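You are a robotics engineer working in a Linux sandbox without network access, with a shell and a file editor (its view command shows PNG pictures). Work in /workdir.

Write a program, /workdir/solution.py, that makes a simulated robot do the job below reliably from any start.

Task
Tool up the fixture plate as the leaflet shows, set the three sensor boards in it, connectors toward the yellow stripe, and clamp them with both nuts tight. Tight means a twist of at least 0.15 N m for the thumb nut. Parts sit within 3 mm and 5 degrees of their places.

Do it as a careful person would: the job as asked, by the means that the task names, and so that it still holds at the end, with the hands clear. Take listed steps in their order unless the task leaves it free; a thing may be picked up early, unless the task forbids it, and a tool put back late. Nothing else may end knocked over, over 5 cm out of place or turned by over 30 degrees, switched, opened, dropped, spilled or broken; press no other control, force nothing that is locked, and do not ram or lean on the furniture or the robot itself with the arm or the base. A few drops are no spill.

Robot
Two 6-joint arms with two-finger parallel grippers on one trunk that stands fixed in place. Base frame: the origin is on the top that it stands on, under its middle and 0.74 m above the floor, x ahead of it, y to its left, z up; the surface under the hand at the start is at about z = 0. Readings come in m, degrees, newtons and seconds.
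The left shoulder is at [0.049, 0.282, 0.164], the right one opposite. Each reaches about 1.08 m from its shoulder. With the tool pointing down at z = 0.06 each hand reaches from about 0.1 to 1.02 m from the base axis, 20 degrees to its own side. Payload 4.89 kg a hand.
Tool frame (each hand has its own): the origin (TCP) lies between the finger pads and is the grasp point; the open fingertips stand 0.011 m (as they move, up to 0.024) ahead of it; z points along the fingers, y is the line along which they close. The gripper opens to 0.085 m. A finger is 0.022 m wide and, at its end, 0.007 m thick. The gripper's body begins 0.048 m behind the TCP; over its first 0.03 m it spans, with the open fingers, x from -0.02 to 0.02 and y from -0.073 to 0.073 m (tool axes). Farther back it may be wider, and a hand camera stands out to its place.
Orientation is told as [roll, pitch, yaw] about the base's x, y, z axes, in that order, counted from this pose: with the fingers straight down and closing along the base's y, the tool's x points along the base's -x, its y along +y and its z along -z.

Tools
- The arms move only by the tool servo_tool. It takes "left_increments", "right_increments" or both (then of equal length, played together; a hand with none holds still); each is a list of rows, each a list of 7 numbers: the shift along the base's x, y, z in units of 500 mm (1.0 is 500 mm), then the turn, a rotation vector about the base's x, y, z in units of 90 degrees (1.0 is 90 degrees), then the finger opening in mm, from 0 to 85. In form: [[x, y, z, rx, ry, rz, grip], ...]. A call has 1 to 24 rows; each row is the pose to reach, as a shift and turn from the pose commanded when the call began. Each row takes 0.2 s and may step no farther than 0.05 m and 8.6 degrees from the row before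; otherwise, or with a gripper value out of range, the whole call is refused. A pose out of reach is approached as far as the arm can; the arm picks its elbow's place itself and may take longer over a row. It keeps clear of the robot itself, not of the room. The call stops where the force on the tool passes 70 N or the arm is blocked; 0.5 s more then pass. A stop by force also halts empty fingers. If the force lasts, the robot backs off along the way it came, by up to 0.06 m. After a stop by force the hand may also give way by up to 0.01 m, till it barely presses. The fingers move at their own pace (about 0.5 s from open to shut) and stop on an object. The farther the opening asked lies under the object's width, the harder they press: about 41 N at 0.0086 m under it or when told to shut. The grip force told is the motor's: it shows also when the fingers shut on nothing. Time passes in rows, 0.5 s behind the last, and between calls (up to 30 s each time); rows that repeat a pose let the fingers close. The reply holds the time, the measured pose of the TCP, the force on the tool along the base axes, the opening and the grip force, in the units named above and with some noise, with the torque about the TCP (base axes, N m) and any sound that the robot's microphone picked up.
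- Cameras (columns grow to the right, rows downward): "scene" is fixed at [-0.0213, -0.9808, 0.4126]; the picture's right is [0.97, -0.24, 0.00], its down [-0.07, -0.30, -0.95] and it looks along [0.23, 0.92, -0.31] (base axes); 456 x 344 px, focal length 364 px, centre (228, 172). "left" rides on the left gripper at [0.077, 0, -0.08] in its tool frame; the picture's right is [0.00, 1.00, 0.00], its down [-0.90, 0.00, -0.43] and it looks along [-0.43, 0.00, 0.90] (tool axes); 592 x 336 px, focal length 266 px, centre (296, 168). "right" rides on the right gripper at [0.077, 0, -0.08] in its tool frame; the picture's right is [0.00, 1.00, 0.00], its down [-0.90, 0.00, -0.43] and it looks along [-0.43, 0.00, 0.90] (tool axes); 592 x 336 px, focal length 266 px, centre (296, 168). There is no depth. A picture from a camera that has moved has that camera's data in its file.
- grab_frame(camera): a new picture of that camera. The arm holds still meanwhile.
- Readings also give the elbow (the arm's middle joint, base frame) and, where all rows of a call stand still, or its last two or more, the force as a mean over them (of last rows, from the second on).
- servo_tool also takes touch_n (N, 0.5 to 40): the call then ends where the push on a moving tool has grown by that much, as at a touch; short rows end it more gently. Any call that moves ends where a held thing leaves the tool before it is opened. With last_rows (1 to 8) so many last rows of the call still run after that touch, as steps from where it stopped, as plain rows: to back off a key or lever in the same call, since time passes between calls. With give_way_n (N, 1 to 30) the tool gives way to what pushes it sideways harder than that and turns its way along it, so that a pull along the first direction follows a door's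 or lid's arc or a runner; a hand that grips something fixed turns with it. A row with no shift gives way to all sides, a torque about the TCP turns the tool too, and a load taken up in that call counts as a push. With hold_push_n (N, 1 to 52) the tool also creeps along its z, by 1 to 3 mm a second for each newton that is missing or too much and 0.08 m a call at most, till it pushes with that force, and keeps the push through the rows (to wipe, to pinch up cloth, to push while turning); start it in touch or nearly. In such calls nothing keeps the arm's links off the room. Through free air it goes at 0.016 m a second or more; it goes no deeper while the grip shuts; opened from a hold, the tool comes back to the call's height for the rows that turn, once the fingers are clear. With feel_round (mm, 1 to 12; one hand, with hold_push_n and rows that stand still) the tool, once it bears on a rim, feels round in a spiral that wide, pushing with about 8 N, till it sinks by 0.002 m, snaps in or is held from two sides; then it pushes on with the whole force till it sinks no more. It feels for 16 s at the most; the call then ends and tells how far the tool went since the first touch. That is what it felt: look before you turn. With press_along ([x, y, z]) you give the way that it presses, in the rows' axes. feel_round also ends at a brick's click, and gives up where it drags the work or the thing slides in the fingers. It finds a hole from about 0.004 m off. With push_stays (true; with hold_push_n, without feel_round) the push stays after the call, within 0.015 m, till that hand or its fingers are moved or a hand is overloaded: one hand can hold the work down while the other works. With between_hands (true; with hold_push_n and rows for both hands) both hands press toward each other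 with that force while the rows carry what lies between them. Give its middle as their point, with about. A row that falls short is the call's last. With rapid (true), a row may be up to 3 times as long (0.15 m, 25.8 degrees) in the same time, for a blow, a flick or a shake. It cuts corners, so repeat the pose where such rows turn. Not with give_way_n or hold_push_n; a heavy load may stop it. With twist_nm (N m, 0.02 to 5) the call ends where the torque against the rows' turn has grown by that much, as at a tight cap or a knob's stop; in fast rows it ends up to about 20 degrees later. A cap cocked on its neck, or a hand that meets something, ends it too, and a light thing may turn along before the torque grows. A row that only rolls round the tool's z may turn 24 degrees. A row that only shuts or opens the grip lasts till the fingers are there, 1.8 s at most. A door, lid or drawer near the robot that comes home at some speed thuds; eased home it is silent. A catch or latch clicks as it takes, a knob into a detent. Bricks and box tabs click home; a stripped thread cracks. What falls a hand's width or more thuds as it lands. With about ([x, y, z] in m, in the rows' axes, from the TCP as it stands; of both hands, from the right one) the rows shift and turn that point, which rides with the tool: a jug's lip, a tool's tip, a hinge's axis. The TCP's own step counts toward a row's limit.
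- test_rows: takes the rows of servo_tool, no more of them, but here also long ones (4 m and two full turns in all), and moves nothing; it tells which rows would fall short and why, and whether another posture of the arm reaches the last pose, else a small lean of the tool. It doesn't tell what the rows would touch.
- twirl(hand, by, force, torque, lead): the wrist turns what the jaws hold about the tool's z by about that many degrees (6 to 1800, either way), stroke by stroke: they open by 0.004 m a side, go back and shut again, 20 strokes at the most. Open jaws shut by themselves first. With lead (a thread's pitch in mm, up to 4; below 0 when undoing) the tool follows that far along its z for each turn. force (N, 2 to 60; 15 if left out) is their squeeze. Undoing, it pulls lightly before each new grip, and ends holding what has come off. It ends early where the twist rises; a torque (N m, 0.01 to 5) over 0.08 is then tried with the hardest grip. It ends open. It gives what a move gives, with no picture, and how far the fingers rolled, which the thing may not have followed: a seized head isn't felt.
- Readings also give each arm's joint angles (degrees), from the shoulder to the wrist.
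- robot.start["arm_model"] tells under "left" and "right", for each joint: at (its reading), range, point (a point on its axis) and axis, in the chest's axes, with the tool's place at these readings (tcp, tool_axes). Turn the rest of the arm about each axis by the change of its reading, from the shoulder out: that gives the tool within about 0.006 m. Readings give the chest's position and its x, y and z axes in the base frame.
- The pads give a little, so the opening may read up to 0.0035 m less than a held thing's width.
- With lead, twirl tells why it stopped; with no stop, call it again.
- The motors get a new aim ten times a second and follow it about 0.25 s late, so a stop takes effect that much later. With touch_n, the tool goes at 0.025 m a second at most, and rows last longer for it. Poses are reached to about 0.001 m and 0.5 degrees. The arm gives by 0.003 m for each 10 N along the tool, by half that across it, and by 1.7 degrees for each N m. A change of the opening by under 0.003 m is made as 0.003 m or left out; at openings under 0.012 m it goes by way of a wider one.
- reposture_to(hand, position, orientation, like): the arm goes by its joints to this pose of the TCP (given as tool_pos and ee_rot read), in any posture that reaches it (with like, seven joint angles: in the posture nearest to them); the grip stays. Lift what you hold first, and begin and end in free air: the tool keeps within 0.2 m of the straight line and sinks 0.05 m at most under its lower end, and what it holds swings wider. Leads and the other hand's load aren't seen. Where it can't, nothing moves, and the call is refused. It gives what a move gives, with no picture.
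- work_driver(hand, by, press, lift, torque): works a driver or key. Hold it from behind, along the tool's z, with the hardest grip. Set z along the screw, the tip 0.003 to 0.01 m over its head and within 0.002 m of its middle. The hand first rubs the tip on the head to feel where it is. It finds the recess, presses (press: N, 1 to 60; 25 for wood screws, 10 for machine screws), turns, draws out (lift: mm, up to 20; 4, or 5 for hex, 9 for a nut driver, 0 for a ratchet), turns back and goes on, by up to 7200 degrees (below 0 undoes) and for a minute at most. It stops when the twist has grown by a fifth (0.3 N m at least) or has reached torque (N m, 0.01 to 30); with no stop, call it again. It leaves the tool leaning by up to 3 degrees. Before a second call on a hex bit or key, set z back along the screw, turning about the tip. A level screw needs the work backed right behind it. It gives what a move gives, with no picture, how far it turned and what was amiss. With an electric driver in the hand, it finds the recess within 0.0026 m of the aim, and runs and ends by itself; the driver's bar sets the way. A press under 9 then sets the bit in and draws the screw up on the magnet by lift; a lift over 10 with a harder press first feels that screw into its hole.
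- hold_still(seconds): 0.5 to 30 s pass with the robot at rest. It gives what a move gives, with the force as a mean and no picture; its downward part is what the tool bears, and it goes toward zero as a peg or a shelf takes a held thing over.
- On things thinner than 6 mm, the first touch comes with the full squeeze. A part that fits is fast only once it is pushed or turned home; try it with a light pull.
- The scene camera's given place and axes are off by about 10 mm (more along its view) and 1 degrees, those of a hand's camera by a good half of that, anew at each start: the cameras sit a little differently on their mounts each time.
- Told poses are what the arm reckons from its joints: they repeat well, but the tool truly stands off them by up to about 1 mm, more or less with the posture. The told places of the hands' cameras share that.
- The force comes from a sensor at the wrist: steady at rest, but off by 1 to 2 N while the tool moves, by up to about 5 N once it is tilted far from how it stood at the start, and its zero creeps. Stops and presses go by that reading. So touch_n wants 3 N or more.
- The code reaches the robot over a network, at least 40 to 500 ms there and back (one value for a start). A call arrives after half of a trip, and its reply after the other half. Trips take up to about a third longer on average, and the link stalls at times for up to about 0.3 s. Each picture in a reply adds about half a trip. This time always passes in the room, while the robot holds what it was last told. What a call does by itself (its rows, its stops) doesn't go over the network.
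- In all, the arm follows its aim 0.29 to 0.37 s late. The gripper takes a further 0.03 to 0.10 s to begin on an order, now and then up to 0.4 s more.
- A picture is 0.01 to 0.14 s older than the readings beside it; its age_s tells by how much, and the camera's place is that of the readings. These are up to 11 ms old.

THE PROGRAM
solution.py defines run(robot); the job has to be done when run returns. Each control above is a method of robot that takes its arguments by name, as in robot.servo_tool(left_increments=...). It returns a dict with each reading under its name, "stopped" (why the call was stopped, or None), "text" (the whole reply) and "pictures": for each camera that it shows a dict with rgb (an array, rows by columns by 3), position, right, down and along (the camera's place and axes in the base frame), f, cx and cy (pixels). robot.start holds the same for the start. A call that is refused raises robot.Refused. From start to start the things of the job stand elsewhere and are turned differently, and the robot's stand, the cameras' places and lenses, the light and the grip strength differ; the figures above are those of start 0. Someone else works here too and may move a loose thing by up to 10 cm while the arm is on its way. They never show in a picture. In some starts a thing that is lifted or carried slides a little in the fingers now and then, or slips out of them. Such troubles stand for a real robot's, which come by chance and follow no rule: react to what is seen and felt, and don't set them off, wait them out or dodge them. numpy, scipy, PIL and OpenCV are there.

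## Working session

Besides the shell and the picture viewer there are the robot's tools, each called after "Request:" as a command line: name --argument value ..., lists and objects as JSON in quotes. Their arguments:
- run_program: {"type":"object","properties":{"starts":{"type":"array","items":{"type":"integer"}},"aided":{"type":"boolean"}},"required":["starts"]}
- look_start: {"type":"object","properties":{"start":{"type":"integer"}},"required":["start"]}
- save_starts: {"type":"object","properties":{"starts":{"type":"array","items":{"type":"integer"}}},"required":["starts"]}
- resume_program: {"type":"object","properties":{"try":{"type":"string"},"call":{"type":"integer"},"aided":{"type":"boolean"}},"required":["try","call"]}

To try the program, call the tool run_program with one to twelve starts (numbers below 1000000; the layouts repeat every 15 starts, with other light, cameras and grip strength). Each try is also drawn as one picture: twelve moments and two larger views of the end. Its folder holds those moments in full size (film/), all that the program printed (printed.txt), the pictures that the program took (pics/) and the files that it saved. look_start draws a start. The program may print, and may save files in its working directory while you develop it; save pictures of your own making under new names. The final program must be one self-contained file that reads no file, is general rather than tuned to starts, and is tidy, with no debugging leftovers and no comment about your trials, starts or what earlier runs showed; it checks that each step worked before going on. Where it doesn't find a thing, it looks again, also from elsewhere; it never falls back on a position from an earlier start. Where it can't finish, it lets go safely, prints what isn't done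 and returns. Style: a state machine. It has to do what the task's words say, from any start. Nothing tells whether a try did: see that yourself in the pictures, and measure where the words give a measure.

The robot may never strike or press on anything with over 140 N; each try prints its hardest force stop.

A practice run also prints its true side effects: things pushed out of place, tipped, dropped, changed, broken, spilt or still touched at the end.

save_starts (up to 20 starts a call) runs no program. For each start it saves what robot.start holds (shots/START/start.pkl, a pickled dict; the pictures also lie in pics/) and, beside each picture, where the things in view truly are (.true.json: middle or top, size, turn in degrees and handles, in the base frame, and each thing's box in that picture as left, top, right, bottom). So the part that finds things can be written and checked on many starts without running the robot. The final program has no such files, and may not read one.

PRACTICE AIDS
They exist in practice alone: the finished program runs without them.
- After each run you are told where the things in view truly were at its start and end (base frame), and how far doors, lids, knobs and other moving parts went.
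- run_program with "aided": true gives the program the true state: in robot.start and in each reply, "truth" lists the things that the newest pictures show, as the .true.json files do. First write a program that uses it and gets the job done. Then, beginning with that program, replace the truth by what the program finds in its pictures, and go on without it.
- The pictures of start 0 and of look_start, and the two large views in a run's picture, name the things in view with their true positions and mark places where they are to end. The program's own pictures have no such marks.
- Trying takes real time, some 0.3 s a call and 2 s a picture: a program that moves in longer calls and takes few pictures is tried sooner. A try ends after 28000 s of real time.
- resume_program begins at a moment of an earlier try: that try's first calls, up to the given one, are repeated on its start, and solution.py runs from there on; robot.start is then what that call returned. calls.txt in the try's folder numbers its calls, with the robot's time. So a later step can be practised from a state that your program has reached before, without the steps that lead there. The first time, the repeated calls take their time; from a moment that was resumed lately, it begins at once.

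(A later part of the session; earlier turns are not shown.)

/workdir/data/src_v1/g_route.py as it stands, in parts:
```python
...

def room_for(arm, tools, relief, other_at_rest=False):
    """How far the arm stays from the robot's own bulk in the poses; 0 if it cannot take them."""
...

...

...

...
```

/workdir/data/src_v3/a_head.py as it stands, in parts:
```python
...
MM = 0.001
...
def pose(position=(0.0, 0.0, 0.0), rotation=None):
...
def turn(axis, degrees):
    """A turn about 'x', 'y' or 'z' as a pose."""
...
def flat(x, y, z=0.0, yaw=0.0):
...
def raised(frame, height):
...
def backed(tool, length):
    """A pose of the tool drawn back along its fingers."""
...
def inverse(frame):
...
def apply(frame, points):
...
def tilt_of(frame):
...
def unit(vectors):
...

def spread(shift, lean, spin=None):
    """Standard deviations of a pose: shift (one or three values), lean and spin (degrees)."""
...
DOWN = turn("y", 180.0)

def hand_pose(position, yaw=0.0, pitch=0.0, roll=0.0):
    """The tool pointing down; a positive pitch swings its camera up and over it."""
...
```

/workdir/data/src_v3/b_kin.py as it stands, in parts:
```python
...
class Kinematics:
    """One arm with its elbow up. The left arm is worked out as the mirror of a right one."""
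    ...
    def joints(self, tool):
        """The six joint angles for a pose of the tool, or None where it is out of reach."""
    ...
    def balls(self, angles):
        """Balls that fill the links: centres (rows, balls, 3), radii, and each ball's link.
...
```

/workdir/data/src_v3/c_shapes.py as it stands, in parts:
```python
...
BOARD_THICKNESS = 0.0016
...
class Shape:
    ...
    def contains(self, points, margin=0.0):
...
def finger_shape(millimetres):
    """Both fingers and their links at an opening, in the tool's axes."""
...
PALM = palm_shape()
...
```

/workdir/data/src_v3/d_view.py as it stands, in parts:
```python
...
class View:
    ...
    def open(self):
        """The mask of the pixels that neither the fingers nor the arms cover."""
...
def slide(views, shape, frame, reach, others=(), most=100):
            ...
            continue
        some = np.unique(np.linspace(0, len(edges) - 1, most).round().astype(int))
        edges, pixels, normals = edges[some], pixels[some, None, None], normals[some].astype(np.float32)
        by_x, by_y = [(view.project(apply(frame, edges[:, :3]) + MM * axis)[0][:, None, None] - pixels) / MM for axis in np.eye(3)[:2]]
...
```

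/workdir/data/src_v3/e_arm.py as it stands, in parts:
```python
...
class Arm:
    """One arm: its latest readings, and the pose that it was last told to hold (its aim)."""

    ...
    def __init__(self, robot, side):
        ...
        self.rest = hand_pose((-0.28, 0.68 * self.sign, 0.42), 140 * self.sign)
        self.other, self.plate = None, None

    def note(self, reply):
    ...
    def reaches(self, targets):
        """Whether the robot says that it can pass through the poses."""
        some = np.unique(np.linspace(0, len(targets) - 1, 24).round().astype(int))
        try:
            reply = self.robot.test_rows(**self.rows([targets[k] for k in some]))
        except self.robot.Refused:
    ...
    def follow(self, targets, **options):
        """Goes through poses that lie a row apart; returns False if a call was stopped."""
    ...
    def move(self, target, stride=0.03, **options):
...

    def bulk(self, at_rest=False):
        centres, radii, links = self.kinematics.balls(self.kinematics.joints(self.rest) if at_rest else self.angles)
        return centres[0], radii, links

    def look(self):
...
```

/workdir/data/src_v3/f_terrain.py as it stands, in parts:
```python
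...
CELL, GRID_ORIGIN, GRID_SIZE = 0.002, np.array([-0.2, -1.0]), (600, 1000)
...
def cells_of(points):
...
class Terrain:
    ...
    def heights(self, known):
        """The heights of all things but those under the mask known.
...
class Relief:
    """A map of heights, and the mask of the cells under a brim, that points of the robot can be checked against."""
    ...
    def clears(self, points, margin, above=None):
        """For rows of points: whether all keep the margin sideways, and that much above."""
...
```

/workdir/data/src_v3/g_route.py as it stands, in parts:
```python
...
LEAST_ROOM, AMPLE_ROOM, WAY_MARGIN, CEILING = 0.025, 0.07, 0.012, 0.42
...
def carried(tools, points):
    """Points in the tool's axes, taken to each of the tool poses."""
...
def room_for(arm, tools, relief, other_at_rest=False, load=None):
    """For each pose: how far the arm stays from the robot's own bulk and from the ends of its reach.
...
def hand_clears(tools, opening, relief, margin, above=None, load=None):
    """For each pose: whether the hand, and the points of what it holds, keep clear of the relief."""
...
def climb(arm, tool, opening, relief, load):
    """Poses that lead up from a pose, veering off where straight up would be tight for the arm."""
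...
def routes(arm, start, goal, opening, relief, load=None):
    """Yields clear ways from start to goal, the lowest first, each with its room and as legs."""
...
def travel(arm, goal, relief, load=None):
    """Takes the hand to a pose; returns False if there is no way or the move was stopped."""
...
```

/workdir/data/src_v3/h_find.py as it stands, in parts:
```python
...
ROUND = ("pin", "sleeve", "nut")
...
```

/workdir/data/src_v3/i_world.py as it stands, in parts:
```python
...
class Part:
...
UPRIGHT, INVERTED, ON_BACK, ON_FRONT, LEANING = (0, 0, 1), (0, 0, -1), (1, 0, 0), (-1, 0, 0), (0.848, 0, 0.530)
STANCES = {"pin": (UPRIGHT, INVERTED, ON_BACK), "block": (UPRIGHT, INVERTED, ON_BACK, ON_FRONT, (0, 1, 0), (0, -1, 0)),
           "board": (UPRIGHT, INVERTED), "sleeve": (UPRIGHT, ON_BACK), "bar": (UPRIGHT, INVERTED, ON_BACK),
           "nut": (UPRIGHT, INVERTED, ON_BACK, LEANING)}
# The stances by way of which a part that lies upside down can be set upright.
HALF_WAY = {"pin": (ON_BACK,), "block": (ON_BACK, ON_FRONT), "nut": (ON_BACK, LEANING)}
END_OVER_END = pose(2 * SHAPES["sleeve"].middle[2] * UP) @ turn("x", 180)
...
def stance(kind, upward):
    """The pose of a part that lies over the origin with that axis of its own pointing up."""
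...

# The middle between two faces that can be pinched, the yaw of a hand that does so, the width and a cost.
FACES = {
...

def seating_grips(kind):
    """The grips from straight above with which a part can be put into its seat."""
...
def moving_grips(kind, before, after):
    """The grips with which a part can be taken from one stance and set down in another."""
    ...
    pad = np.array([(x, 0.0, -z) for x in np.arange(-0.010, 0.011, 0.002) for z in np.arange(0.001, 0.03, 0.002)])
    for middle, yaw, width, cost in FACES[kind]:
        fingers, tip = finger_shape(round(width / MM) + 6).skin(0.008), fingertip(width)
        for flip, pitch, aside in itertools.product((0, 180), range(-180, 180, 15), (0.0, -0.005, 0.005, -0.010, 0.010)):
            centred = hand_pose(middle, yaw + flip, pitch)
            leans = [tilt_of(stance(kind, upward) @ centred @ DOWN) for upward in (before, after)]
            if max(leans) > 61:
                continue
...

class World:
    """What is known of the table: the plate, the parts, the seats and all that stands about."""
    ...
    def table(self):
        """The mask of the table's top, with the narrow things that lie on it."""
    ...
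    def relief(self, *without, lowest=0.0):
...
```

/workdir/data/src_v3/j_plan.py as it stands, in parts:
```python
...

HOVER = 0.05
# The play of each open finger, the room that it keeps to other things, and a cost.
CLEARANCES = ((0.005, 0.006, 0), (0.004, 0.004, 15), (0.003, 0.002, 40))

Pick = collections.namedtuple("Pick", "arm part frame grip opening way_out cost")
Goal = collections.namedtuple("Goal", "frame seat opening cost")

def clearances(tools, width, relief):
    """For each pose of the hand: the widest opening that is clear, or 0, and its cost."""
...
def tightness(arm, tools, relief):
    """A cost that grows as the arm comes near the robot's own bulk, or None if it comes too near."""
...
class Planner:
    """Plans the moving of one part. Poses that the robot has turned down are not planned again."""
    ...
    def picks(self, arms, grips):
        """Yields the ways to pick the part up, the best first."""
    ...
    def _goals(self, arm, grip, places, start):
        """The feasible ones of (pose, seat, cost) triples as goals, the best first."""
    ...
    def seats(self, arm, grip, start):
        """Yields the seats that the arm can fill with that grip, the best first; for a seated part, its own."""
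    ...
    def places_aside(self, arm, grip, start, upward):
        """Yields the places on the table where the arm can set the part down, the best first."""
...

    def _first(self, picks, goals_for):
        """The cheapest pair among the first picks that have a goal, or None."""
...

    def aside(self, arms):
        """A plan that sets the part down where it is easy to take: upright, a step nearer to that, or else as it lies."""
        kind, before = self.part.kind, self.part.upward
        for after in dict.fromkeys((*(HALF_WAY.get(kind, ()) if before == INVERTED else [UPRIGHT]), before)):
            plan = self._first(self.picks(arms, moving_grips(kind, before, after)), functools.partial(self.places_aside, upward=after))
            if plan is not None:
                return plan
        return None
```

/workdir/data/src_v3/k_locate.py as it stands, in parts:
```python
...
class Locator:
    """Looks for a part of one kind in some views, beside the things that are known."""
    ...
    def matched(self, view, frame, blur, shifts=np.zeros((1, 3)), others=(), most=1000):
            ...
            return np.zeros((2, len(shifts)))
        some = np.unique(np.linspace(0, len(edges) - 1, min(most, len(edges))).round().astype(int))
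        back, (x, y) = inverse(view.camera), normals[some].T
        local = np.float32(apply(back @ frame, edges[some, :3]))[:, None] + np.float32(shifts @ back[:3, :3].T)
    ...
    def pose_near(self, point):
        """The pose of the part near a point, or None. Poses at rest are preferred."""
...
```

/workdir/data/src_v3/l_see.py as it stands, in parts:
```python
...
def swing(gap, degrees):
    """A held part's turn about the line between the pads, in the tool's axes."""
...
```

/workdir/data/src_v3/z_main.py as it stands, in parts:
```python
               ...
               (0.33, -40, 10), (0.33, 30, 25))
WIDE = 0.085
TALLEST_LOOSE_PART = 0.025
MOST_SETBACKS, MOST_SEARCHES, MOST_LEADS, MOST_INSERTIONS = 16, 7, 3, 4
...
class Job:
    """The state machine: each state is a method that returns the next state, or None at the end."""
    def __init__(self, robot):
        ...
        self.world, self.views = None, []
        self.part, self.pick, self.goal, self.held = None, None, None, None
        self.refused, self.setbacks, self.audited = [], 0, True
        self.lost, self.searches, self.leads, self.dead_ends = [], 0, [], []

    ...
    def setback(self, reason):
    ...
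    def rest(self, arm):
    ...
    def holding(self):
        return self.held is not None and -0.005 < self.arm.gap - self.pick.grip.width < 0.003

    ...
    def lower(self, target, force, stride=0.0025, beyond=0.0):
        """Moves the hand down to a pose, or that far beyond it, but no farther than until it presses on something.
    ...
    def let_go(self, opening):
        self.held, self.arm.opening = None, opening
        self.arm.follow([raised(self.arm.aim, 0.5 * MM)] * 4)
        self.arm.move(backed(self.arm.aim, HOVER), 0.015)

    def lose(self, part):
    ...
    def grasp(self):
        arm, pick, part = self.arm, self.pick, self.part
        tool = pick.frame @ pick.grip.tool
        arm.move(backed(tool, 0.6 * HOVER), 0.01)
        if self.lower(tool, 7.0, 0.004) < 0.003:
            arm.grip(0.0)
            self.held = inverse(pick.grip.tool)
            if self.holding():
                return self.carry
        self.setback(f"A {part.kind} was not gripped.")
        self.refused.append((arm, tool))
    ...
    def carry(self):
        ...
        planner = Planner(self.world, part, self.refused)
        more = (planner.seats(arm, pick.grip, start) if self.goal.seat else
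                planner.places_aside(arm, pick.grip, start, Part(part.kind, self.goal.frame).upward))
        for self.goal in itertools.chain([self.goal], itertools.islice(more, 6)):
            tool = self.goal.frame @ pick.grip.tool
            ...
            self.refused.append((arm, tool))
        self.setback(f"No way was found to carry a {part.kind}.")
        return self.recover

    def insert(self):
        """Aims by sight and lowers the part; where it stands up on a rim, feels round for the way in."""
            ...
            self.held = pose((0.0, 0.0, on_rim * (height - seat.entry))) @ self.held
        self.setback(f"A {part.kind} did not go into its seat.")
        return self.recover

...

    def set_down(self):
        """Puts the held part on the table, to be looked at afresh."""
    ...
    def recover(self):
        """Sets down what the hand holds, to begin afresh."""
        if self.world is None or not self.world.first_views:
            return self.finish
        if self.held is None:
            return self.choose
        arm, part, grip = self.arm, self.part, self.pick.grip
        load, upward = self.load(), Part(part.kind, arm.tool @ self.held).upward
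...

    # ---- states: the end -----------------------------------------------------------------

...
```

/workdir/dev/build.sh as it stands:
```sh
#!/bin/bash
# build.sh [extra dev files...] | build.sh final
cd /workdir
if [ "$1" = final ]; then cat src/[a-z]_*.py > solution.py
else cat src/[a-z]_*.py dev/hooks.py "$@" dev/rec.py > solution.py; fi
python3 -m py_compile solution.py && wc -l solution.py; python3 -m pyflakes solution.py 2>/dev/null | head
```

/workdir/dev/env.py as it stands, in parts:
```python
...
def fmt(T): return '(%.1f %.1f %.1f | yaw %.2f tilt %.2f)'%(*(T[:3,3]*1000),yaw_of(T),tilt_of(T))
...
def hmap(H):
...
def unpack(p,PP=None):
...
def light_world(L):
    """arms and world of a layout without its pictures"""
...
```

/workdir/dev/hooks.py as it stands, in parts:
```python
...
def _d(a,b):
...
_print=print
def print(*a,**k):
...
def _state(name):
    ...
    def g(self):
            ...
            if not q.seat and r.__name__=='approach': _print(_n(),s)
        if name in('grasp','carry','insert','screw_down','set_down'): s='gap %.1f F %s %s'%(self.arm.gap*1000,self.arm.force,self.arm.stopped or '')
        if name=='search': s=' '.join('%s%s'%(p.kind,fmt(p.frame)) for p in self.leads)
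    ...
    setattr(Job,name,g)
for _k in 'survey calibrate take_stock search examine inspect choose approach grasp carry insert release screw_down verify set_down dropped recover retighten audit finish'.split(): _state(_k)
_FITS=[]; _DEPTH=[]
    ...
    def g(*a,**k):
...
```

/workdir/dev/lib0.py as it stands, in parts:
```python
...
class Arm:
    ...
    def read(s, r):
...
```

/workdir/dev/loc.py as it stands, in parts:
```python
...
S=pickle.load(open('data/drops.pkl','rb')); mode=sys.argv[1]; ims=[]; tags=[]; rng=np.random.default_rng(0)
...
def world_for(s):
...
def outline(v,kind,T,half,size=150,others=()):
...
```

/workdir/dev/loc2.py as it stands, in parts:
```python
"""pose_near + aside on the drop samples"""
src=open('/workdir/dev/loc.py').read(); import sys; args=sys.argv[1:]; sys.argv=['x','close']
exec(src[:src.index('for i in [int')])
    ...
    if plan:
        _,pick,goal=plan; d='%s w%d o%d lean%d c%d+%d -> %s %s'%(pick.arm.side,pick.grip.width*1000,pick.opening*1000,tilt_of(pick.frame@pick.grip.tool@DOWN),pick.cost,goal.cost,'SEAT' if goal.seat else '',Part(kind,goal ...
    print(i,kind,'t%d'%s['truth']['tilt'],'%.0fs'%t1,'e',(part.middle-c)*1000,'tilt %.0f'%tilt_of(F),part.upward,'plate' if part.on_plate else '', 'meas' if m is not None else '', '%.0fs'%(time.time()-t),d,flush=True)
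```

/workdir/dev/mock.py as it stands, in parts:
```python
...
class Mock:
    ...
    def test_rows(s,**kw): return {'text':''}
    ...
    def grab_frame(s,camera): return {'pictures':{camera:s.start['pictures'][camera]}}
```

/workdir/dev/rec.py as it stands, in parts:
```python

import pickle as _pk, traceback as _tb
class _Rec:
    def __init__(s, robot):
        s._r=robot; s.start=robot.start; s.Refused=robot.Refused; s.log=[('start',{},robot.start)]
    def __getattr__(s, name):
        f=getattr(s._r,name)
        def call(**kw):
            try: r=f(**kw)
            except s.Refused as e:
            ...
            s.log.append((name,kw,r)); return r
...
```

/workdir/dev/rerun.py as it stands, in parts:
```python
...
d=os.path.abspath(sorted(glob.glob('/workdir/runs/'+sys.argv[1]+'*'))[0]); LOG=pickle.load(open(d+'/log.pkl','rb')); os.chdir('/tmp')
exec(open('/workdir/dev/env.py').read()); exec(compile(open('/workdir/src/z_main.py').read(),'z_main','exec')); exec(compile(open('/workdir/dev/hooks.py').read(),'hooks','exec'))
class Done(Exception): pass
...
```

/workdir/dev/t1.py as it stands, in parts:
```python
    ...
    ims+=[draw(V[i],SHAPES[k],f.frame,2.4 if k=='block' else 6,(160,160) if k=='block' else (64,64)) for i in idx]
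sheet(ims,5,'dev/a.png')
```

Request:
run_program --starts '[0]' --aided true

```text
start 0: the program ran to its end; ended at 42 s after 20 calls; force stops 0; side effects: none; picture: runs/034_start0/film.png
truly, at the start (base frame, m): stop block middle [0.369, 0.203, 0.011], turned 153.0 degrees; sensor board middle [0.287, 0.456, 0.006], turned -47.0 degrees; support pin middle [0.37, -0.32, 0.012], turned 98.0 degrees; stop block middle [0.54, 0.203, 0.011], turned 36.0 degrees; stop block middle [0.452, 0.247, 0.011], turned 107.0 degrees; support pin middle [0.441, -0.493, 0.012], turned 16.0 degrees; stop block middle [0.356, 0.31, 0.011], turned 25.0 degrees; stop block middle [0.46, 0.388, 0.011], turned -97.0 degrees; sensor board middle [0.479, 0.054, 0.006], turned -29.0 degrees; hold-down bar middle [0.369, -0.235, 0.008], turned 3.0 degrees; spacer sleeve middle [0.431, -0.393, 0.01], turned 115.0 degrees; spacer sleeve middle [0.45, -0.156, 0.01], turned 66.0 degrees; thumb nut middle [0.347, -0.382, 0.01], turned -109.0 degrees; thumb nut middle [0.408, -0.064, 0.01], turned 159.0 degrees; leaflet middle [0.639, -0.078, 0.133], turned -89.0 degrees; black antistatic tote middle [0.61, 0.39, 0.028], turned -90.0 degrees
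truly, at the end (base frame, m): stop block middle [0.116, 0.295, 0.011], turned -84.0 degrees; stop block middle [0.369, 0.203, 0.011], turned 153.0 degrees; sensor board middle [0.287, 0.456, 0.006], turned -47.0 degrees; support pin middle [0.37, -0.32, 0.012], turned 98.0 degrees; stop block middle [0.54, 0.203, 0.011], turned 36.0 degrees; stop block middle [0.452, 0.247, 0.011], turned 107.0 degrees; support pin middle [0.441, -0.493, 0.012], turned 16.0 degrees; stop block middle [0.356, 0.31, 0.011], turned 25.0 degrees; stop block middle [0.46, 0.388, 0.011], turned -97.0 degrees; sensor board middle [0.479, 0.054, 0.006], turned -29.0 degrees; hold-down bar middle [0.369, -0.235, 0.008], turned 3.0 degrees; spacer sleeve middle [0.431, -0.393, 0.01], turned 115.0 degrees; spacer sleeve middle [0.45, -0.156, 0.01], turned 66.0 degrees; thumb nut middle [0.347, -0.382, 0.01], turned -109.0 degrees; leaflet middle [0.639, -0.078, 0.133], turned -89.0 degrees
joints None None
False [-160.7  -10.4   88.5   78.    90.3  -20.9] None
True [-15.9  -0.3 109.6  19.2  16.   -0.2] None
dz0 {'stopped': None, 'every row is in reach': ''}
dz20 {'stopped': None, 'every row is in reach': ''}
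dz40 {'stopped': None, 'every row is in reach': ''}
dz60 {'stopped': None, 'every row is in reach': ''}
dz80 {'stopped': None, 'every row is in reach': ''}
dz120 {'stopped': None, 'every row is in reach': ''}
roll {'stopped': None, 'every row is in reach': ''}
[0.3 -30.1 39.9|-0.0 -0.0 -0.0] None [-0.4  1.9  1.2]
```

```bash
cd /workdir; cat > dev/x7.py <<'E'

def _probe(self):
    L,R=self.arms; rel=Relief(np.full(GRID_SIZE,0.12,np.float32))
    def tl(p,z,up):
        z=unit(z); x=unit(np.array(up,float)-z*(np.array(up,float)@z)); return pose(p,np.column_stack([x,np.cross(z,x),z]))
    c=np.array([0.48,0.0,0.33])
    self.rest(L); self.rest(R)
    for lean,up in ((45,-1),(60,1),(35,-1)):
        s,k=math.sin(math.radians(lean)),math.cos(math.radians(lean))
        a=tl(c,(0,-s,-k),(0,0,up)); b=tl(c,(0,s,-k),(0,0,up))
        _print('joints',L.kinematics.joints(a),R.kinematics.joints(b))
        L.opening=0.05; R.opening=0.042
        _print(travel(L,a,rel),L.angles,L.stopped); _print(travel(R,backed(b,0.15),rel),R.angles,R.stopped)
        for name,t in [('dz%d'%d,pose((0,0,d*MM))@b) for d in (0,40,-80)]+[('dx%d'%d,pose((d*MM,0,0))@b) for d in (60,120)]+[('roll',b@turn('z',90))]:
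            rows=[backed(t,s*MM) for s in range(150,-41,-10)]
            r=self.robot.test_rows(**R.rows(rows)); _print(name,{k:str(v)[:250] for k,v in r.items() if k not in('text','pictures','truth','stopped')})
        R.move(backed(b,0.06),0.01);_print(_d(R.tool,b),R.stopped,R.force); R.look(); L.look()
        self.robot.grab_frame(camera='scene')
        R.move(backed(b,0.15)); self.rest(R)
    return None
Job.survey=_probe
E
dev/build.sh dev/x7.py
```

```text
2488 solution.py
```

Request:
run_program --starts '[0]' --aided true

```text
start 0: the program ran to its end; ended at 174 s after 66 calls; force stops 0; side effects: none; picture: runs/035_start0/film.png
truly, at the start (base frame, m): stop block middle [0.369, 0.203, 0.011], turned 153.0 degrees; sensor board middle [0.287, 0.456, 0.006], turned -47.0 degrees; support pin middle [0.37, -0.32, 0.012], turned 98.0 degrees; stop block middle [0.54, 0.203, 0.011], turned 36.0 degrees; stop block middle [0.452, 0.247, 0.011], turned 107.0 degrees; support pin middle [0.441, -0.493, 0.012], turned 16.0 degrees; stop block middle [0.356, 0.31, 0.011], turned 25.0 degrees; stop block middle [0.46, 0.388, 0.011], turned -97.0 degrees; sensor board middle [0.479, 0.054, 0.006], turned -29.0 degrees; hold-down bar middle [0.369, -0.235, 0.008], turned 3.0 degrees; spacer sleeve middle [0.431, -0.393, 0.01], turned 115.0 degrees; spacer sleeve middle [0.45, -0.156, 0.01], turned 66.0 degrees; thumb nut middle [0.347, -0.382, 0.01], turned -109.0 degrees; thumb nut middle [0.408, -0.064, 0.01], turned 159.0 degrees; leaflet middle [0.639, -0.078, 0.133], turned -89.0 degrees; black antistatic tote middle [0.61, 0.39, 0.028], turned -90.0 degrees
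truly, at the end (base frame, m): support pin middle [0.06, -0.296, 0.012], turned -142.0 degrees; sensor board middle [0.287, 0.456, 0.006], turned -47.0 degrees; support pin middle [0.37, -0.32, 0.012], turned 98.0 degrees; stop block middle [0.54, 0.203, 0.011], turned 36.0 degrees; support pin middle [0.441, -0.493, 0.012], turned 16.0 degrees; sensor board middle [0.479, 0.054, 0.006], turned -29.0 degrees; hold-down bar middle [0.369, -0.235, 0.008], turned 3.0 degrees; spacer sleeve middle [0.431, -0.393, 0.01], turned 115.0 degrees; spacer sleeve middle [0.45, -0.156, 0.01], turned 66.0 degrees; thumb nut middle [0.347, -0.382, 0.01], turned -109.0 degrees; thumb nut middle [0.408, -0.064, 0.01], turned 159.0 degrees; leaflet middle [0.639, -0.078, 0.133], turned -89.0 degrees
joints [ 14.73  -0.37 107.07 120.96  46.85 -69.6 ] [ 14.7   -0.4  107.08 120.92  46.85 -69.64]
True [ 14.8  -0.5 107.2 121.1  47.  -69.3] None
True [  1.2  -9.3  96.2  88.1  45.  -88.5] None
dz0 {'every row is in reach': ''}
dz40 {'every row is in reach': ''}
dz-80 {'every row is in reach': ''}
dx60 {'every row is in reach': ''}
dx120 {'every row is in reach': ''}
roll {'every row is in reach': ''}
[-0.5 -42.7 42.1|-0.1 -0.1 0.1] None [-0.4  0.1  1.3]
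joints [ 10.05   0.01 115.21 132.04  31.49 109.52] [ 10.02  -0.03 115.22 131.97  31.48 109.46]
True [ 10.1   0.  115.2 132.2  31.7 109.9] None
True [ -7.4 -11.3 106.2  82.6  30.8  75.6] None
dz0 {'every row is in reach': ''}
dz40 {'every row is in reach': ''}
dz-80 {'every row is in reach': ''}
dx60 {'every row is in reach': ''}
dx120 {'every row is in reach': ''}
roll {'right hand would fall short': 'row 7, 8, 9, 10, 11, 12, 13, 14, 15, 16, 17, 18, 19, 20 (row 7: joint 6 at its end (1 is at the shoulder); short by 0.012 m and 1.0 degrees; another posture of the arm reaches the last pose)'}
[-0.4 -51.9 30.1|0.0 -0.1 -0.2] None [0.2 1.1 1.9]
joints [ 18.44   0.9  101.24 114.63  57.04 -67.85] [ 18.41   0.87 101.25 114.6   57.03 -67.88]
True [ 18.3   0.9 101.  114.1  56.8 -68.3] None
True [  8.1  -6.1  88.1  87.7  55.5 -80.2] None
dz0 {'every row is in reach': ''}
dz40 {'every row is in reach': ''}
dz-80 {'every row is in reach': ''}
dx60 {'every row is in reach': ''}
dx120 {'every row is in reach': ''}
roll {'every row is in reach': ''}
[-0.2 -34.4 49.6|-0.1 -0.1 0.0] None [0.4 0.4 2.1]
```

```bash
cd /workdir; cat dev/sub.py; cat dev/p.py | head -50; sed -n 1,30p dev/loc.py; grep -n "load" src/*.py | cut -c1-170
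```

```text
def sub(p,a,b):
    p='/workdir/src/'+[f for f in __import__('os').listdir('/workdir/src') if f.startswith(p)][0]
    s=open(p).read(); assert s.count(a)==1,(p,a,s.count(a)); open(p,'w').write(s.replace(a,b))
"""Plans whole jobs offline, routes included: p.py seed layouts...; seed>0 moves parts at random first"""
exec(open('/workdir/dev/env.py').read())
def desc(pick,goal):
    t=pick.frame@pick.grip.tool
    return '%s w%d o%d lean%d c%d+%d%s'%(pick.arm.side[0].upper(),pick.grip.width*1000,pick.opening*1000,tilt_of(t@DOWN),pick.cost,goal.cost,' out%d'%(np.linalg.norm(pick.way_out)*1000) if pick.way_out.any() else '')
seed=int(sys.argv[1]); rng=np.random.default_rng(seed); T=[]
def way(arm,a,b,o,rel,load=None):
    t=time.time(); r=next(routes(arm,a,b,o,rel,load),None); T.append(time.time()-t); return r
for L in map(int,sys.argv[2:]):
    A,w=light_world(L); t=time.time(); out=[]; n=0
    if seed:
        for q in w.parts:
            for _ in range(20):
                f=pose(np.append(rng.uniform(-0.07,0.07,2),0))@levelled(q.frame,0); pts=apply(f,q.shape.skin(0.004))
                if w.relief(q).clears(pts,0.012,0.0).all() and w.table()[cells_of(pts)].all() and pts[:,0].min()>0.0: q.frame=f; break
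    while w.open_seats() and n<30:
        n+=1; kind=w.open_seats()[0].kind
        plans=[p for p in (Planner(w,q,[]).to_seat(A) for q in w.loose(kind)) if p]
        if not plans: plans=[p for p in (Planner(w,q,[]).aside(A) for q in w.loose(kind)) if p]
        if not plans and not getattr(w,'vent',0):
            w.vent=1; out.append('VENTURE')
            for q in w.loose(kind): w.scenery[np.any([around(f,0.17)&~around(f,FOOT_RADIUS) for f in w.feet],axis=0)&around(q.middle,0.09)]=0
            continue
        if not plans:
            out.append('FAIL %s %s'%(kind,[fmt(q.frame) for q in w.loose(kind)])); q=w.loose(kind)[0]; s=w.open_seats()[0]; q.frame=w.plate@s.place; q.seat=s; s.part=q; continue
        c,pick,goal=min(plans,key=lambda p:p[0]); q=pick.part; arm=pick.arm; tool=pick.frame@pick.grip.tool; rel=w.relief(lowest=0.025); bad=''
        if distance(arm.other.aim,arm.other.rest)>0.01 and not way(arm.other,arm.other.aim,arm.other.rest,0.05,rel): bad+=' NO-REST'
        arm.other.aim=arm.other.rest; hover=backed(tool,HOVER)
        if not way(arm,arm.aim,hover,pick.opening,rel): bad+=' NO-APPROACH'
        if not way(arm,hover,arm.rest,pick.opening,rel): bad+=' NO-LEAVE'
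        end=goal.frame@pick.grip.tool
        if not way(arm,pose(pick.way_out+0.015*q.up)@tool,raised(end,0.012+(goal.seat.entry if goal.seat else 0)),pick.grip.width,w.relief(q,lowest=0.025),apply(inverse(pick.grip.tool),q.shape.skin(0.008))): bad+=' NO-CARRY'
        arm.aim=raised(end,HOVER)
        if bad or c>70 or goal.seat is None: out.append('%s(%.2f,%.2f) %s%s%s'%(kind,*q.frame[:2,3],desc(pick,goal),'' if goal.seat else ' ASIDE',bad))
        q.frame=goal.frame; q.seat=goal.seat; A.sort(key=lambda a:a is not pick.arm)
        if goal.seat: goal.seat.part=q
    print(L,'%.0fs'%(time.time()-t),' | '.join(out))
print('route time mean %.2f max %.2f'%(np.mean(T),np.max(T)))
"""loc.py wide|close [sample numbers]: tests locate on the drop samples"""
exec(open('/workdir/dev/env.py').read())
S=pickle.load(open('data/drops.pkl','rb')); mode=sys.argv[1]; ims=[]; tags=[]; rng=np.random.default_rng(0)
@functools.lru_cache(maxsize=1)
def ref(n): return [unpack(p) for p in pickle.load(open('data/ref%s.pkl'%n,'rb'))]
def world_for(s):
    w=World(s['plate'],FEET_ARMS); w.parts=[Part(k,f) for k,f,_ in s['parts']]; w.scenery=s['scenery'].astype(np.float32); w.first_views=ref(s['name'].split(':')[0]); return w
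def outline(v,kind,T,half,size=150,others=()):
    c=apply(T,SHAPES[kind].middle); im=cut(v,c,half,size); px,d=v.project(c); k=size/2/(half*v.focal/d)
    for p in edges_in_view(v,SKETCHES[kind],T,others)[1]: cv2.circle(im,((p-px)*k+size/2).round().astype(int).tolist(),0,(255,0,255),-1)
    return im
for i in [int(a) for a in sys.argv[2:]] or [k for k in range(len(S)) if k!=16 or mode=='close']:
    s=S[i]; w=world_for(s); kind=s['kind']; c=np.array(s['truth']['centre']); V=[unpack(p) for p in s[mode]]; t=time.time()
    area=footprint([(SHAPES['pin'],pose(s['at']))],0.22) if mode=='wide' else footprint([(SHAPES['pin'],pose(c+rng.normal(0,0.004,3)))],0.012)
    for e in s['extra']:
        if mode=='wide' and np.linalg.norm(e-c)>0.04: area&=~footprint([(SHAPES['pin'],pose(e))],0.03)
    L=Locator(w,kind,V); R=L.sightings(area,8)
    def d(r): return '%.0f/%.2f%s e%.1f t%.0f'%(r.evidence,r.agreement,{8:'B',0:'P',-4:'s'}[L.bonus(r.frame)]+'f%.2f'%L.filled(apply(r.frame,0.7*L.shape.skin(0.005)+0.3*L.shape.middle),L.others).mean(),np.linalg.norm(apply(r.frame,SHAPES[kind].middle)-c)*1000,tilt_of(r.frame))
    print(i,kind,'t%d'%s['truth']['tilt'],'%.0fs'%(time.time()-t),'|',' | '.join(d(r) for r in R[:4]),flush=True)
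    for r in R[:1+(mode=='wide')]:
        v=(best_views(V,kind,r.frame,(),1) or V)[0]; ims.append(outline(v,kind,r.frame,{'board':0.06,'bar':0.17,'block':0.045}.get(kind,0.025))); tags.append(i)
sheet(ims,10,'dev/%s.png'%mode,1.0,tags)
src/g_route.py:19:def room_for(arm, tools, relief, other_at_rest=False, load=None):
src/g_route.py:22:    It is 0 where the arm cannot take the pose. The points of a load need less room than the arm.
src/g_route.py:43:    if load is not None:
src/g_route.py:44:        points = carried(tools, load[::len(load) // 40 + 1])[able]
src/g_route.py:50:def hand_clears(tools, opening, relief, margin, above=None, load=None):
src/g_route.py:53:    points = fingers if load is None else np.vstack([fingers, load])
src/g_route.py:70:def climb(arm, tool, opening, relief, load):
src/g_route.py:75:        rooms = room_for(arm, options, relief, load=load)
src/g_route.py:78:            clear = hand_clears(aside, opening, relief, WAY_MARGIN, load=load)
src/g_route.py:79:            options, rooms = options + aside, np.append(rooms, (room_for(arm, aside, relief, load=load) - 0.003) * clear)
src/g_route.py:86:def routes(arm, start, goal, opening, relief, load=None):
src/g_route.py:91:    climbs = [climb(arm, tool, opening, relief, load) for tool in (start, goal)]
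src/g_route.py:97:            if not hand_clears(stops, opening, relief, WAY_MARGIN, load=load).all():
src/g_route.py:100:            if all(leg is not None and hand_clears(leg, opening, relief, WAY_MARGIN, load=load).all() for leg in across):
src/g_route.py:102:                room = room_for(arm, [tool for leg in legs for tool in leg[::2]][1:], relief, load=load).min()
src/g_route.py:121:def travel(arm, goal, relief, load=None):
src/g_route.py:123:    for room, legs in itertools.islice(routes(arm, arm.aim, goal, max(arm.gap, arm.opening), relief, load), 8):
src/g_route.py:124:        rows = rows_along(arm.aim, legs, 0.045 if load is None else 0.03)
src/z_main.py:87:    def load(self):
src/z_main.py:325:        start, load = arm.aim, self.load()
src/z_main.py:335:            if self.holding() and travel(arm, hover, self.relief(part), load) and self.holding():
src/z_main.py:421:        load, upward = self.load(), Part(part.kind, arm.tool @ self.held).upward
src/z_main.py:424:            if self.holding() and travel(arm, raised(self.goal.frame @ grip.tool, 0.012), self.relief(part), load):
src/z_main.py:428:        self.goal = Goal(raised(arm.tool @ self.held, -apply(arm.tool, load)[:, 2].min()), None, self.pick.opening, 0.0)
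```

```bash
cd /workdir; cat > /tmp/e1.py <<'E'
exec(open('/workdir/dev/sub.py').read())
# --- the load rides with the arm
sub('e_','''        self.other, self.plate = None, None
''','''        self.other, self.plate, self.load = None, None, None
''')
sub('e_','''"""One arm: its latest readings, and the pose that it was last told to hold (its aim)."""''',
'''"""One arm: its latest readings, the pose that it was last told to hold (its aim), and its load.

    The load is the points, in the tool's axes, that a held part may take up.
    """''')
sub('e_','''    def bulk(self, at_rest=False):
        centres, radii, links = self.kinematics.balls(self.kinematics.joints(self.rest) if at_rest else self.angles)
        return centres[0], radii, links
''','''    def withdraw(self, opening, length):
        """Opens the hand and draws it back along its fingers."""
        self.load, self.opening = None, opening
        self.follow([raised(self.aim, 0.5 * MM)] * 4)
        self.move(backed(self.aim, length), 0.015)

    def bulk(self, at_rest=False):
        """The balls that fill the arm, as Kinematics.balls gives them; the load counts as link 8."""
        centres, radii, links = self.kinematics.balls(self.kinematics.joints(self.rest) if at_rest else self.angles)
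        load = np.zeros((0, 3)) if at_rest or self.load is None else apply(self.tool, some_of(self.load, 40))
        return np.vstack([centres[0], load]), np.append(radii, [0.01] * len(load)), np.append(links, [8] * len(load))
''')
sub('e_','''        some = np.unique(np.linspace(0, len(targets) - 1, 24).round().astype(int))
        try:
            reply = self.robot.test_rows(**self.rows([targets[k] for k in some]))''','''        try:
            reply = self.robot.test_rows(**self.rows(some_of(targets, 24)))''')
sub('a_','''def spread(''','''def some_of(rows, most):
    """At most so many of the rows, evenly spread, with the first and the last."""
    return np.asarray(rows)[np.unique(np.linspace(0, len(rows) - 1, most).round().astype(int))]


def spread(''')
sub('d_','''        some = np.unique(np.linspace(0, len(edges) - 1, most).round().astype(int))
''','''        some = some_of(range(len(edges)), most)
''')
sub('k_','''        some = np.unique(np.linspace(0, len(edges) - 1, min(most, len(edges))).round().astype(int))
''','''        some = some_of(range(len(edges)), most)
''')
sub('g_','def room_for(arm, tools, relief, other_at_rest=False, load=None):','def room_for(arm, tools, relief, other_at_rest=False):')
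sub('g_','''    if load is not None:
        points = carried(tools, load[::len(load) // 40 + 1])[able]''','''    if arm.load is not None:
        points = carried(tools, some_of(arm.load, 40))[able]''')
sub('g_','def climb(arm, tool, opening, relief, load):','def climb(arm, tool, opening, relief):')
sub('g_','rooms = room_for(arm, options, relief, load=load)','rooms = room_for(arm, options, relief)')
sub('g_','clear = hand_clears(aside, opening, relief, WAY_MARGIN, load=load)','clear = hand_clears(aside, opening, relief, WAY_MARGIN, load=arm.load)')
sub('g_','room_for(arm, aside, relief, load=load)','room_for(arm, aside, relief)')
sub('g_','def routes(arm, start, goal, opening, relief, load=None):','def routes(arm, start, goal, opening, relief):')
sub('g_','''    climbs = [climb(arm, tool, opening, relief, load) for''','''    def clear(tools):
        return tools is not None and hand_clears(tools, opening, relief, WAY_MARGIN, load=arm.load).all()

    climbs = [climb(arm, tool, opening, relief) for''')
sub('g_','if not hand_clears(stops, opening, relief, WAY_MARGIN, load=load).all():','if not clear(stops):')
sub('g_','if all(leg is not None and hand_clears(leg, opening, relief, WAY_MARGIN, load=load).all() for leg in across):','if all(map(clear, across)):')
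sub('g_','[1:], relief, load=load).min()','[1:], relief).min()')
sub('g_','def travel(arm, goal, relief, load=None):','def travel(arm, goal, relief):')
sub('g_','max(arm.gap, arm.opening), relief, load), 8)','max(arm.gap, arm.opening), relief), 8)')
sub('g_','0.045 if load is None','0.045 if arm.load is None')

# --- grips
s=open('/workdir/src/i_world.py').read()
a=s.index('# The middle between two faces'); b=s.index('def seating_grips')
s=s[:a]+'''# The middle between two faces that can be pinched, the axis along which they lie apart, the width and a cost.
FACES = {
    "pin": [((0, 0, 0.017), "y", 0.014, 0)],
    "block": [((0, 0, 0.0105), "y", 0.060, 0), ((-0.004, 0, 0.0105), "z", 0.021, 20)]
    + [((0, y, 0.007), "x", 0.026, abs(y) / MM) for y in (0, -0.018, 0.018)],
    "board": [((0.025, 0, 0.007), "y", 0.032, 0), ((0.025, 0, 0.007), "x", 0.011, 10)]
    + [((-0.022, -0.011, 0.006), axis, 0.008, 40) for axis in "xy"]
    + [((x, 0, BOARD_THICKNESS / 2), "y", 0.050, 20) for x in (0.024, 0.0, -0.024)],
    "sleeve": [((0, 0, 0.0095), "y", 0.018, 0), ((0, 0, 0.0095), "z", 0.019, 20)],
    "bar": [((0, y, 0.009), "x", 0.022, abs(y) / MM) for y in (0, -0.03, 0.03, -0.06, 0.06)]
    + [((0, y, 0.009), "z", 0.012, 40) for y in (-0.041, 0.041)],
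    "nut": [((0, 0, 0.014), "y", 0.0252, 0), ((0, 0, 0.010), "z", 0.020, 20)]}
CLOSING = {"x": turn("z", 90), "y": pose(), "z": turn("x", 90)}
MOST_LEAN, PLAY = 61.0, 0.005


'''+s[b:]
open('/workdir/src/i_world.py','w').write(s)
sub('i_','for middle, yaw, width, cost in FACES[kind]:','for middle, axis, width, cost in FACES[kind]:')
sub('i_','''            centred = hand_pose(middle, yaw + flip, pitch)
            leans = [tilt_of(stance(kind, upward) @ centred @ DOWN) for upward in (before, after)]
            if max(leans) > 61:''','''            centred = pose(middle) @ CLOSING[axis] @ hand_pose((0, 0, 0), flip, pitch)
            leans = [lean_of(stance(kind, upward) @ centred) for upward in (before, after)]
            if max(leans) > MOST_LEAN:''')
sub('a_','''def hand_pose(''','''def lean_of(tool):
    """How far a tool is from pointing down."""
    return tilt_of(tool @ DOWN)


def hand_pose(''')
sub('i_','''HALF_WAY = {"pin": (ON_BACK,), "block": (ON_BACK, ON_FRONT), "nut": (ON_BACK, LEANING)}''','''HALF_WAY = {"pin": (ON_BACK,), "nut": (ON_BACK, LEANING)}''')
sub('i_','# The stances by way of which a part that lies upside down can be set upright.','# The stances by way of which a part too small for two hands is set upright when it lies upside down.')
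sub('i_','''class World:''','''def keeps_off(grip, other):
    """Whether a hand can come to a grip on a part, and leave it, while a second hand has the other grip."""
    tools = [inverse(other.tool) @ backed(grip.tool, length) for length in (0.0, 0.015, 0.03, 0.06)]
    fingers = carried(tools, finger_shape(round((grip.width + 2 * PLAY) / MM)).skin(0.005)).reshape(-1, 3)
    palm, held_on = carried(tools, PALM.skin(0.012)).reshape(-1, 3), finger_shape(round(other.width / MM))
    return not (held_on.contains(fingers, 0.008).any() or held_on.contains(palm, 0.015).any()
                or PALM.contains(np.vstack([fingers, palm]), 0.015).any())


def partner_grips(kind, grip):
    """Yields the grips with which a second hand can take a held part and set it upright, the best first."""
    def spread_of(other):
        return tilt_of(inverse(grip.tool) @ other.tool)

    partners = [other._replace(cost=other.cost + 0.5 * abs(spread_of(other) - 100))
                for other in moving_grips(kind, UPRIGHT, UPRIGHT) if 80 < spread_of(other) < 155]
    partners.sort(key=lambda other: other.cost)
    return (other for other in partners if keeps_off(grip, other) and keeps_off(other, grip))


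class World:''')

# --- planning
sub('j_','HOVER = 0.05\n','HOVER, STAND_OFF = 0.05, 0.11\n')
sub('j_','CLEARANCES = ((0.005, 0.006, 0),','CLEARANCES = ((PLAY, 0.006, 0),')
sub('j_','''Goal = collections.namedtuple("Goal", "frame seat opening cost")''','''# A goal is a seat, a meeting with the other hand (which has the partner grip), or else a place on the table.
Goal = collections.namedtuple("Goal", "frame seat opening cost partner", defaults=[None])''')
sub('j_','''    def _first(self''','''    def meetings(self, arm, grip, start):
        """Yields poses in the air where the other hand can take the part over, with both hands aslant."""
        skin = self.part.shape.skin(0.008)
        for partner in itertools.islice(partner_grips(self.part.kind, grip), 6):
            if next(self.places_aside(arm.other, partner, arm.other.rest, UPRIGHT), None) is None:
                continue
            ours, theirs = grip.tool[:3], partner.tool[:3]
            y, z = arm.sign * unit(theirs[:, 2] - ours[:, 2]), -unit(theirs[:, 2] + ours[:, 2])
            between = pose((ours[:, 3] + theirs[:, 3]) / 2, np.column_stack([np.cross(y, z), y, z]))
            places = [(flat(x, 0.0, height, yaw) @ turn("y", lean) @ inverse(between), None,
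                       partner.cost + 200 * height + 0.2 * (abs(yaw) + abs(lean)))
                      for x, height, yaw, lean in itertools.product(*MEETINGS)]
            places = [place for place in places if self.relief.clears(apply(place[0], skin), 0.04, 0.06)]
            for goal in self._goals(arm, grip, places, start):
                tools = [backed(goal.frame @ partner.tool, length) for length in (0.0, STAND_OFF / 2, STAND_OFF)]
                ways_off = tools + [backed(goal.frame @ grip.tool, length) for length in (0.0, STAND_OFF)]
                if (hand_clears(ways_off, WIDE, self.relief, 0.03).all() and room_for(arm, ways_off[3:], self.relief, True).all()
                        and tightness(arm.other, tools, self.relief) == 0):
                    yield goal._replace(partner=partner)

    def _first(self''')
sub('j_','''Pick = collections''','''# Where the hands may meet: x, height, yaw and lean.
MEETINGS = ((0.36, 0.45, 0.54), (0.17, 0.24, 0.31), (-30, 0, 30), (-60, -30, 0, 30, 60))

Pick = collections''')
s=open('/workdir/src/j_plan.py').read()
a=s.index('    def aside(self, arms):')
s=s[:a]+'''    def aside(self, arms):
        """A plan that sets the part down where it is easy to take: upright, a step nearer to that, or else as it lies."""
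        kind, before = self.part.kind, self.part.upward
        steps = [UPRIGHT, *HALF_WAY.get(kind, ()) * (before == INVERTED), before]
        ways = [(after, functools.partial(self.places_aside, upward=after)) for after in dict.fromkeys(steps)]
        if before != UPRIGHT and kind not in ROUND:
            ways.insert(1, (before, self.meetings))
        plans = (self._first(self.picks(arms, moving_grips(kind, before, after)), goals_for) for after, goals_for in ways)
        return next(filter(None, plans), None)
'''
open('/workdir/src/j_plan.py','w').write(s)
sub('z_','WIDE = 0.085\n','')
sub('i_','MOST_LEAN, PLAY = 61.0, 0.005','MOST_LEAN, PLAY, WIDE = 61.0, 0.005, 0.085')

# --- the job
sub('z_','''    def load(self):
        """The points that the held part may take up, in the tool's axes; it can swing a little in the fingers."""
        return np.vstack([apply(swing(self.arm.gap, degrees) @ self.held, self.part.shape.skin(0.008)) for degrees in (-5, 5)])
''','''    def take_hold(self, pick):
        """Shuts a hand on the part; returns whether it has it. The part can swing a little in the fingers."""
        arm, skin = pick.arm, pick.part.shape.skin(0.008)
        arm.grip(0.0)
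        if not arm.spans(pick.grip.width):
            return False
        self.arm, self.pick, self.held = arm, pick, inverse(pick.grip.tool)
        arm.load = np.vstack([apply(swing(arm.gap, degrees) @ self.held, skin) for degrees in (-5, 5)])
        return True
''')
sub('z_','return self.held is not None and -0.005 < self.arm.gap - self.pick.grip.width < 0.003','return self.held is not None and self.arm.spans(self.pick.grip.width)')
sub('e_','''    def withdraw(''','''    def spans(self, width):
        """Whether the fingers stand as they do on something of that width."""
        return -0.005 < self.gap - width < 0.003

    def withdraw(''')
sub('z_','''        self.held, self.arm.opening = None, opening
        self.arm.follow([raised(self.arm.aim, 0.5 * MM)] * 4)
        self.arm.move(backed(self.arm.aim, HOVER), 0.015)
''','''        self.held = None
        self.arm.withdraw(opening, HOVER)
''')
sub('z_','''        if self.lower(tool, 7.0, 0.004) < 0.003:
            arm.grip(0.0)
            self.held = inverse(pick.grip.tool)
            if self.holding():
                return self.carry
''','''        if self.lower(tool, 7.0, 0.004) < 0.003 and self.take_hold(pick):
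            return self.carry
''')
sub('z_','''        arm, pick, part = self.arm, self.pick, self.part
        start, load = arm.aim, self.load()
''','''        arm, pick, part, start = self.arm, self.pick, self.part, self.arm.aim
''')
sub('z_','''        more = (planner.seats(arm, pick.grip, start) if self.goal.seat else
                planner.places_aside(arm, pick.grip, start, Part(part.kind, self.goal.frame).upward))
        for self.goal in itertools.chain([self.goal], itertools.islice(more, 6)):''','''        aside = functools.partial(planner.places_aside, upward=Part(part.kind, self.goal.frame).upward)
        goals_for, then = ((planner.seats, self.insert) if self.goal.seat else
                           (planner.meetings, self.hand_over) if self.goal.partner else (aside, self.set_down))
        for self.goal in itertools.chain([self.goal], itertools.islice(goals_for(arm, pick.grip, start), 6)):''')
sub('z_','''travel(arm, hover, self.relief(part), load) and self.holding():
                return self.insert if self.goal.seat else self.set_down''','''travel(arm, hover, self.relief(part)) and self.holding():
                return then''')
sub('z_','''    def set_down(self):''','''    def hand_over(self):
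        """Passes the held part to the other hand, with a grip that lets that one set it down upright."""
        giver, taker, grip, frame = self.arm, self.arm.other, self.goal.partner, self.arm.aim @ self.held
        openings = {giver: self.pick.grip.width + 2 * PLAY, taker: grip.width + 2 * PLAY}
        taker.opening = openings[taker]
        met = travel(taker, backed(frame @ grip.tool, STAND_OFF), self.relief(self.part))
        if met and taker.move(backed(frame @ grip.tool, 0.025), 0.012):
            taker.move(frame @ grip.tool, 0.004, touch_n=7.0)
        giver.grip(0.0)
        if not (met and self.holding() and self.take_hold(Pick(taker, self.part, frame, grip, taker.opening, None, 0.0))):
            self.setback(f"A {self.part.kind} was not handed over.")
        if met:
            self.arm.other.withdraw(openings[self.arm.other], STAND_OFF)
        self.rest(self.arm.other)
        return self.put_aside

    def put_aside(self):
        """Takes the held part to the bare table, upright if the grip allows it."""
        arm, part, grip = self.arm, self.part, self.pick.grip
        planner = Planner(self.world, part, self.refused)
        stances = [upward for upward in STANCES[part.kind] if lean_of(stance(part.kind, upward) @ grip.tool) < MOST_LEAN]
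        goals = (goal for upward in stances for goal in itertools.islice(planner.places_aside(arm, grip, arm.tool, upward), 10))
        for self.goal in goals:
            if not self.holding():
                break
            if travel(arm, raised(self.goal.frame @ grip.tool, 0.012 + 0.1 * part.shape.radius), self.relief(part)):
                return self.set_down
        if not self.holding():
            return self.dropped
        self.goal = Goal(raised(arm.tool @ self.held, -apply(arm.tool, arm.load)[:, 2].min()), None, self.pick.opening, 0.0)
        return self.set_down

    def set_down(self):''')
s=open('/workdir/src/z_main.py').read()
a=s.index('        if self.held is None:\n            return self.choose\n        arm, part, grip'); b=s.index('    # ---- states: the end')
s=s[:a]+'        return self.choose if self.held is None else self.put_aside\n\n'+s[b:]
s=s.replace('''        self.setback(f"No way was found to carry a {part.kind}.")
        return self.recover''','''        self.setback(f"No way was found to carry a {part.kind}.")
        return self.put_aside''').replace('''did not go into its seat.")
        return self.recover''','''did not go into its seat.")
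        return self.put_aside''').replace('"""Sets down what the hand holds, to begin afresh."""','"""Begins afresh after a call that failed."""')
open('/workdir/src/z_main.py','w').write(s)
E
python3 /tmp/e1.py && sed -i 's/def way(arm,a,b,o,rel,load=None):/def way(arm,a,b,o,rel,load=None):\n    arm.load=load/; s/r=next(routes(arm,a,b,o,rel,load),None); T.append(time.time()-t)/r=next(routes(arm,a,b,o,rel),None); arm.load=None; T.append(time.time()-t)/' dev/p.py && sed -i "s/set_down dropped recover/set_down hand_over put_aside dropped recover/; s/'screw_down','set_down')/'screw_down','set_down','hand_over')/" dev/hooks.py && sed -i "s/'SEAT' if goal.seat else ''/'SEAT' if goal.seat else 'MEET w%d lean%d %s'%(goal.partner.width*1000,lean_of(goal.partner.tool),fmt(goal.frame)) if goal.partner else ''/" dev/loc2.py && timeout 550 python3 dev/loc2.py 4 9 16 14 15 17 2
```

```text
4 block t180 9s e [-0.144   0.4951 -0.4499] tilt 180 (0, 0, -1)   5s left w26 o36 lean0 c14+115 -> MEET w60 lean30 (449.9 10.2 308.0 | yaw -60.00 tilt 105.00) (-1, 0, 0)
9 board t164 7s e [-0.0235  0.2453  0.1831] tilt 165 (0, 0, -1) plate  0s NO PLAN
16 bar t180 10s e [-0.3217 -0.3484 -0.462 ] tilt 180 (0, 0, -1)   4s left w22 o32 lean0 c4+147 -> MEET w22 lean30 (443.2 11.7 291.8 | yaw -150.00 tilt 105.00) (0, 0, -1)
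14 nut t90 4s e [-0.5603  1.4244  0.7514] tilt 87 (1, 0, 0) plate  0s NO PLAN
15 nut t90 4s e [-0.1351 -0.1089 -0.4172] tilt 90 (1, 0, 0) plate  0s NO PLAN
17 nut t95 4s e [-0.2343 -0.2725 -0.0373] tilt 94 (1, 0, 0) plate  0s left w25 o35 lean63 c137+4 ->  (0, 0, 1)
2 nut t180 4s e [ 0.3682  0.3672 -0.0313] tilt 180 (0, 0, -1) plate  1s left w25 o35 lean45 c86+4 ->  (1, 0, 0)
```

```bash
cd /workdir; cat > /tmp/d1.py <<'E'
src=open('/workdir/dev/loc.py').read(); import sys; sys.argv=['x','close']
exec(src[:src.index('for i in [int')])
A,_=light_world(0); ims=[]
for i in (9,14,15,4):
    s=S[i]; w=world_for(s); kind=s['kind']; c=np.array(s['truth']['centre']); V=[unpack(p) for p in s['close']]
    F=Locator(w,kind,V).pose_near(c); part=Part(kind,F); w.parts.append(part)
    P=Planner(w,part,[]); G=moving_grips(kind,part.upward,part.upward)
    print(i,kind,'in plate',fmt(inverse(w.plate)@F),(inverse(w.plate)@F)[:3,2],len(G),collections.Counter(g.width for g in G))
    for wd in {g.width for g in G}:
        o,cst=clearances([F@g.tool for g in G if g.width==wd],wd,P.relief); print('  width',wd,'clear',(o>0).sum())
    ims+= [outline(v,kind,F,0.07,260) for v in (V[0],V[-1])]
    r,cc=cells_of(c); ims.append(cv2.resize(hmap(P.relief.heights[r-35:r+35,cc-35:cc+35]*3),(260,260),interpolation=cv2.INTER_NEAREST))
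sheet(ims,6,'dev/a.png',1.0)
E
python3 /tmp/d1.py
```

```text
9 board in plate (-2.5 -26.6 21.3 | yaw 109.50 tilt 165.17) [-0.2164 -0.1366 -0.9667] 206 Counter({0.05: 176, 0.008: 30})
  width 0.008 clear 0
  width 0.05 clear 0
14 nut in plate (-28.9 -49.0 13.2 | yaw -110.12 tilt 86.70) [0.3433 0.9374 0.0576] 156 Counter({0.0252: 78, 0.02: 78})
  width 0.0252 clear 0
  width 0.02 clear 0
15 nut in plate (-7.2 35.3 12.6 | yaw -106.11 tilt 90.00) [0.2774 0.9607 0.    ] 156 Counter({0.0252: 78, 0.02: 78})
  width 0.0252 clear 0
  width 0.02 clear 0
4 block in plate (-126.0 207.1 -20.9 | yaw -44.83 tilt 179.98) [-0.0002  0.0002 -1.    ] 300 Counter({0.026: 234, 0.06: 66})
  width 0.06 clear 0
  width 0.026 clear 78
```

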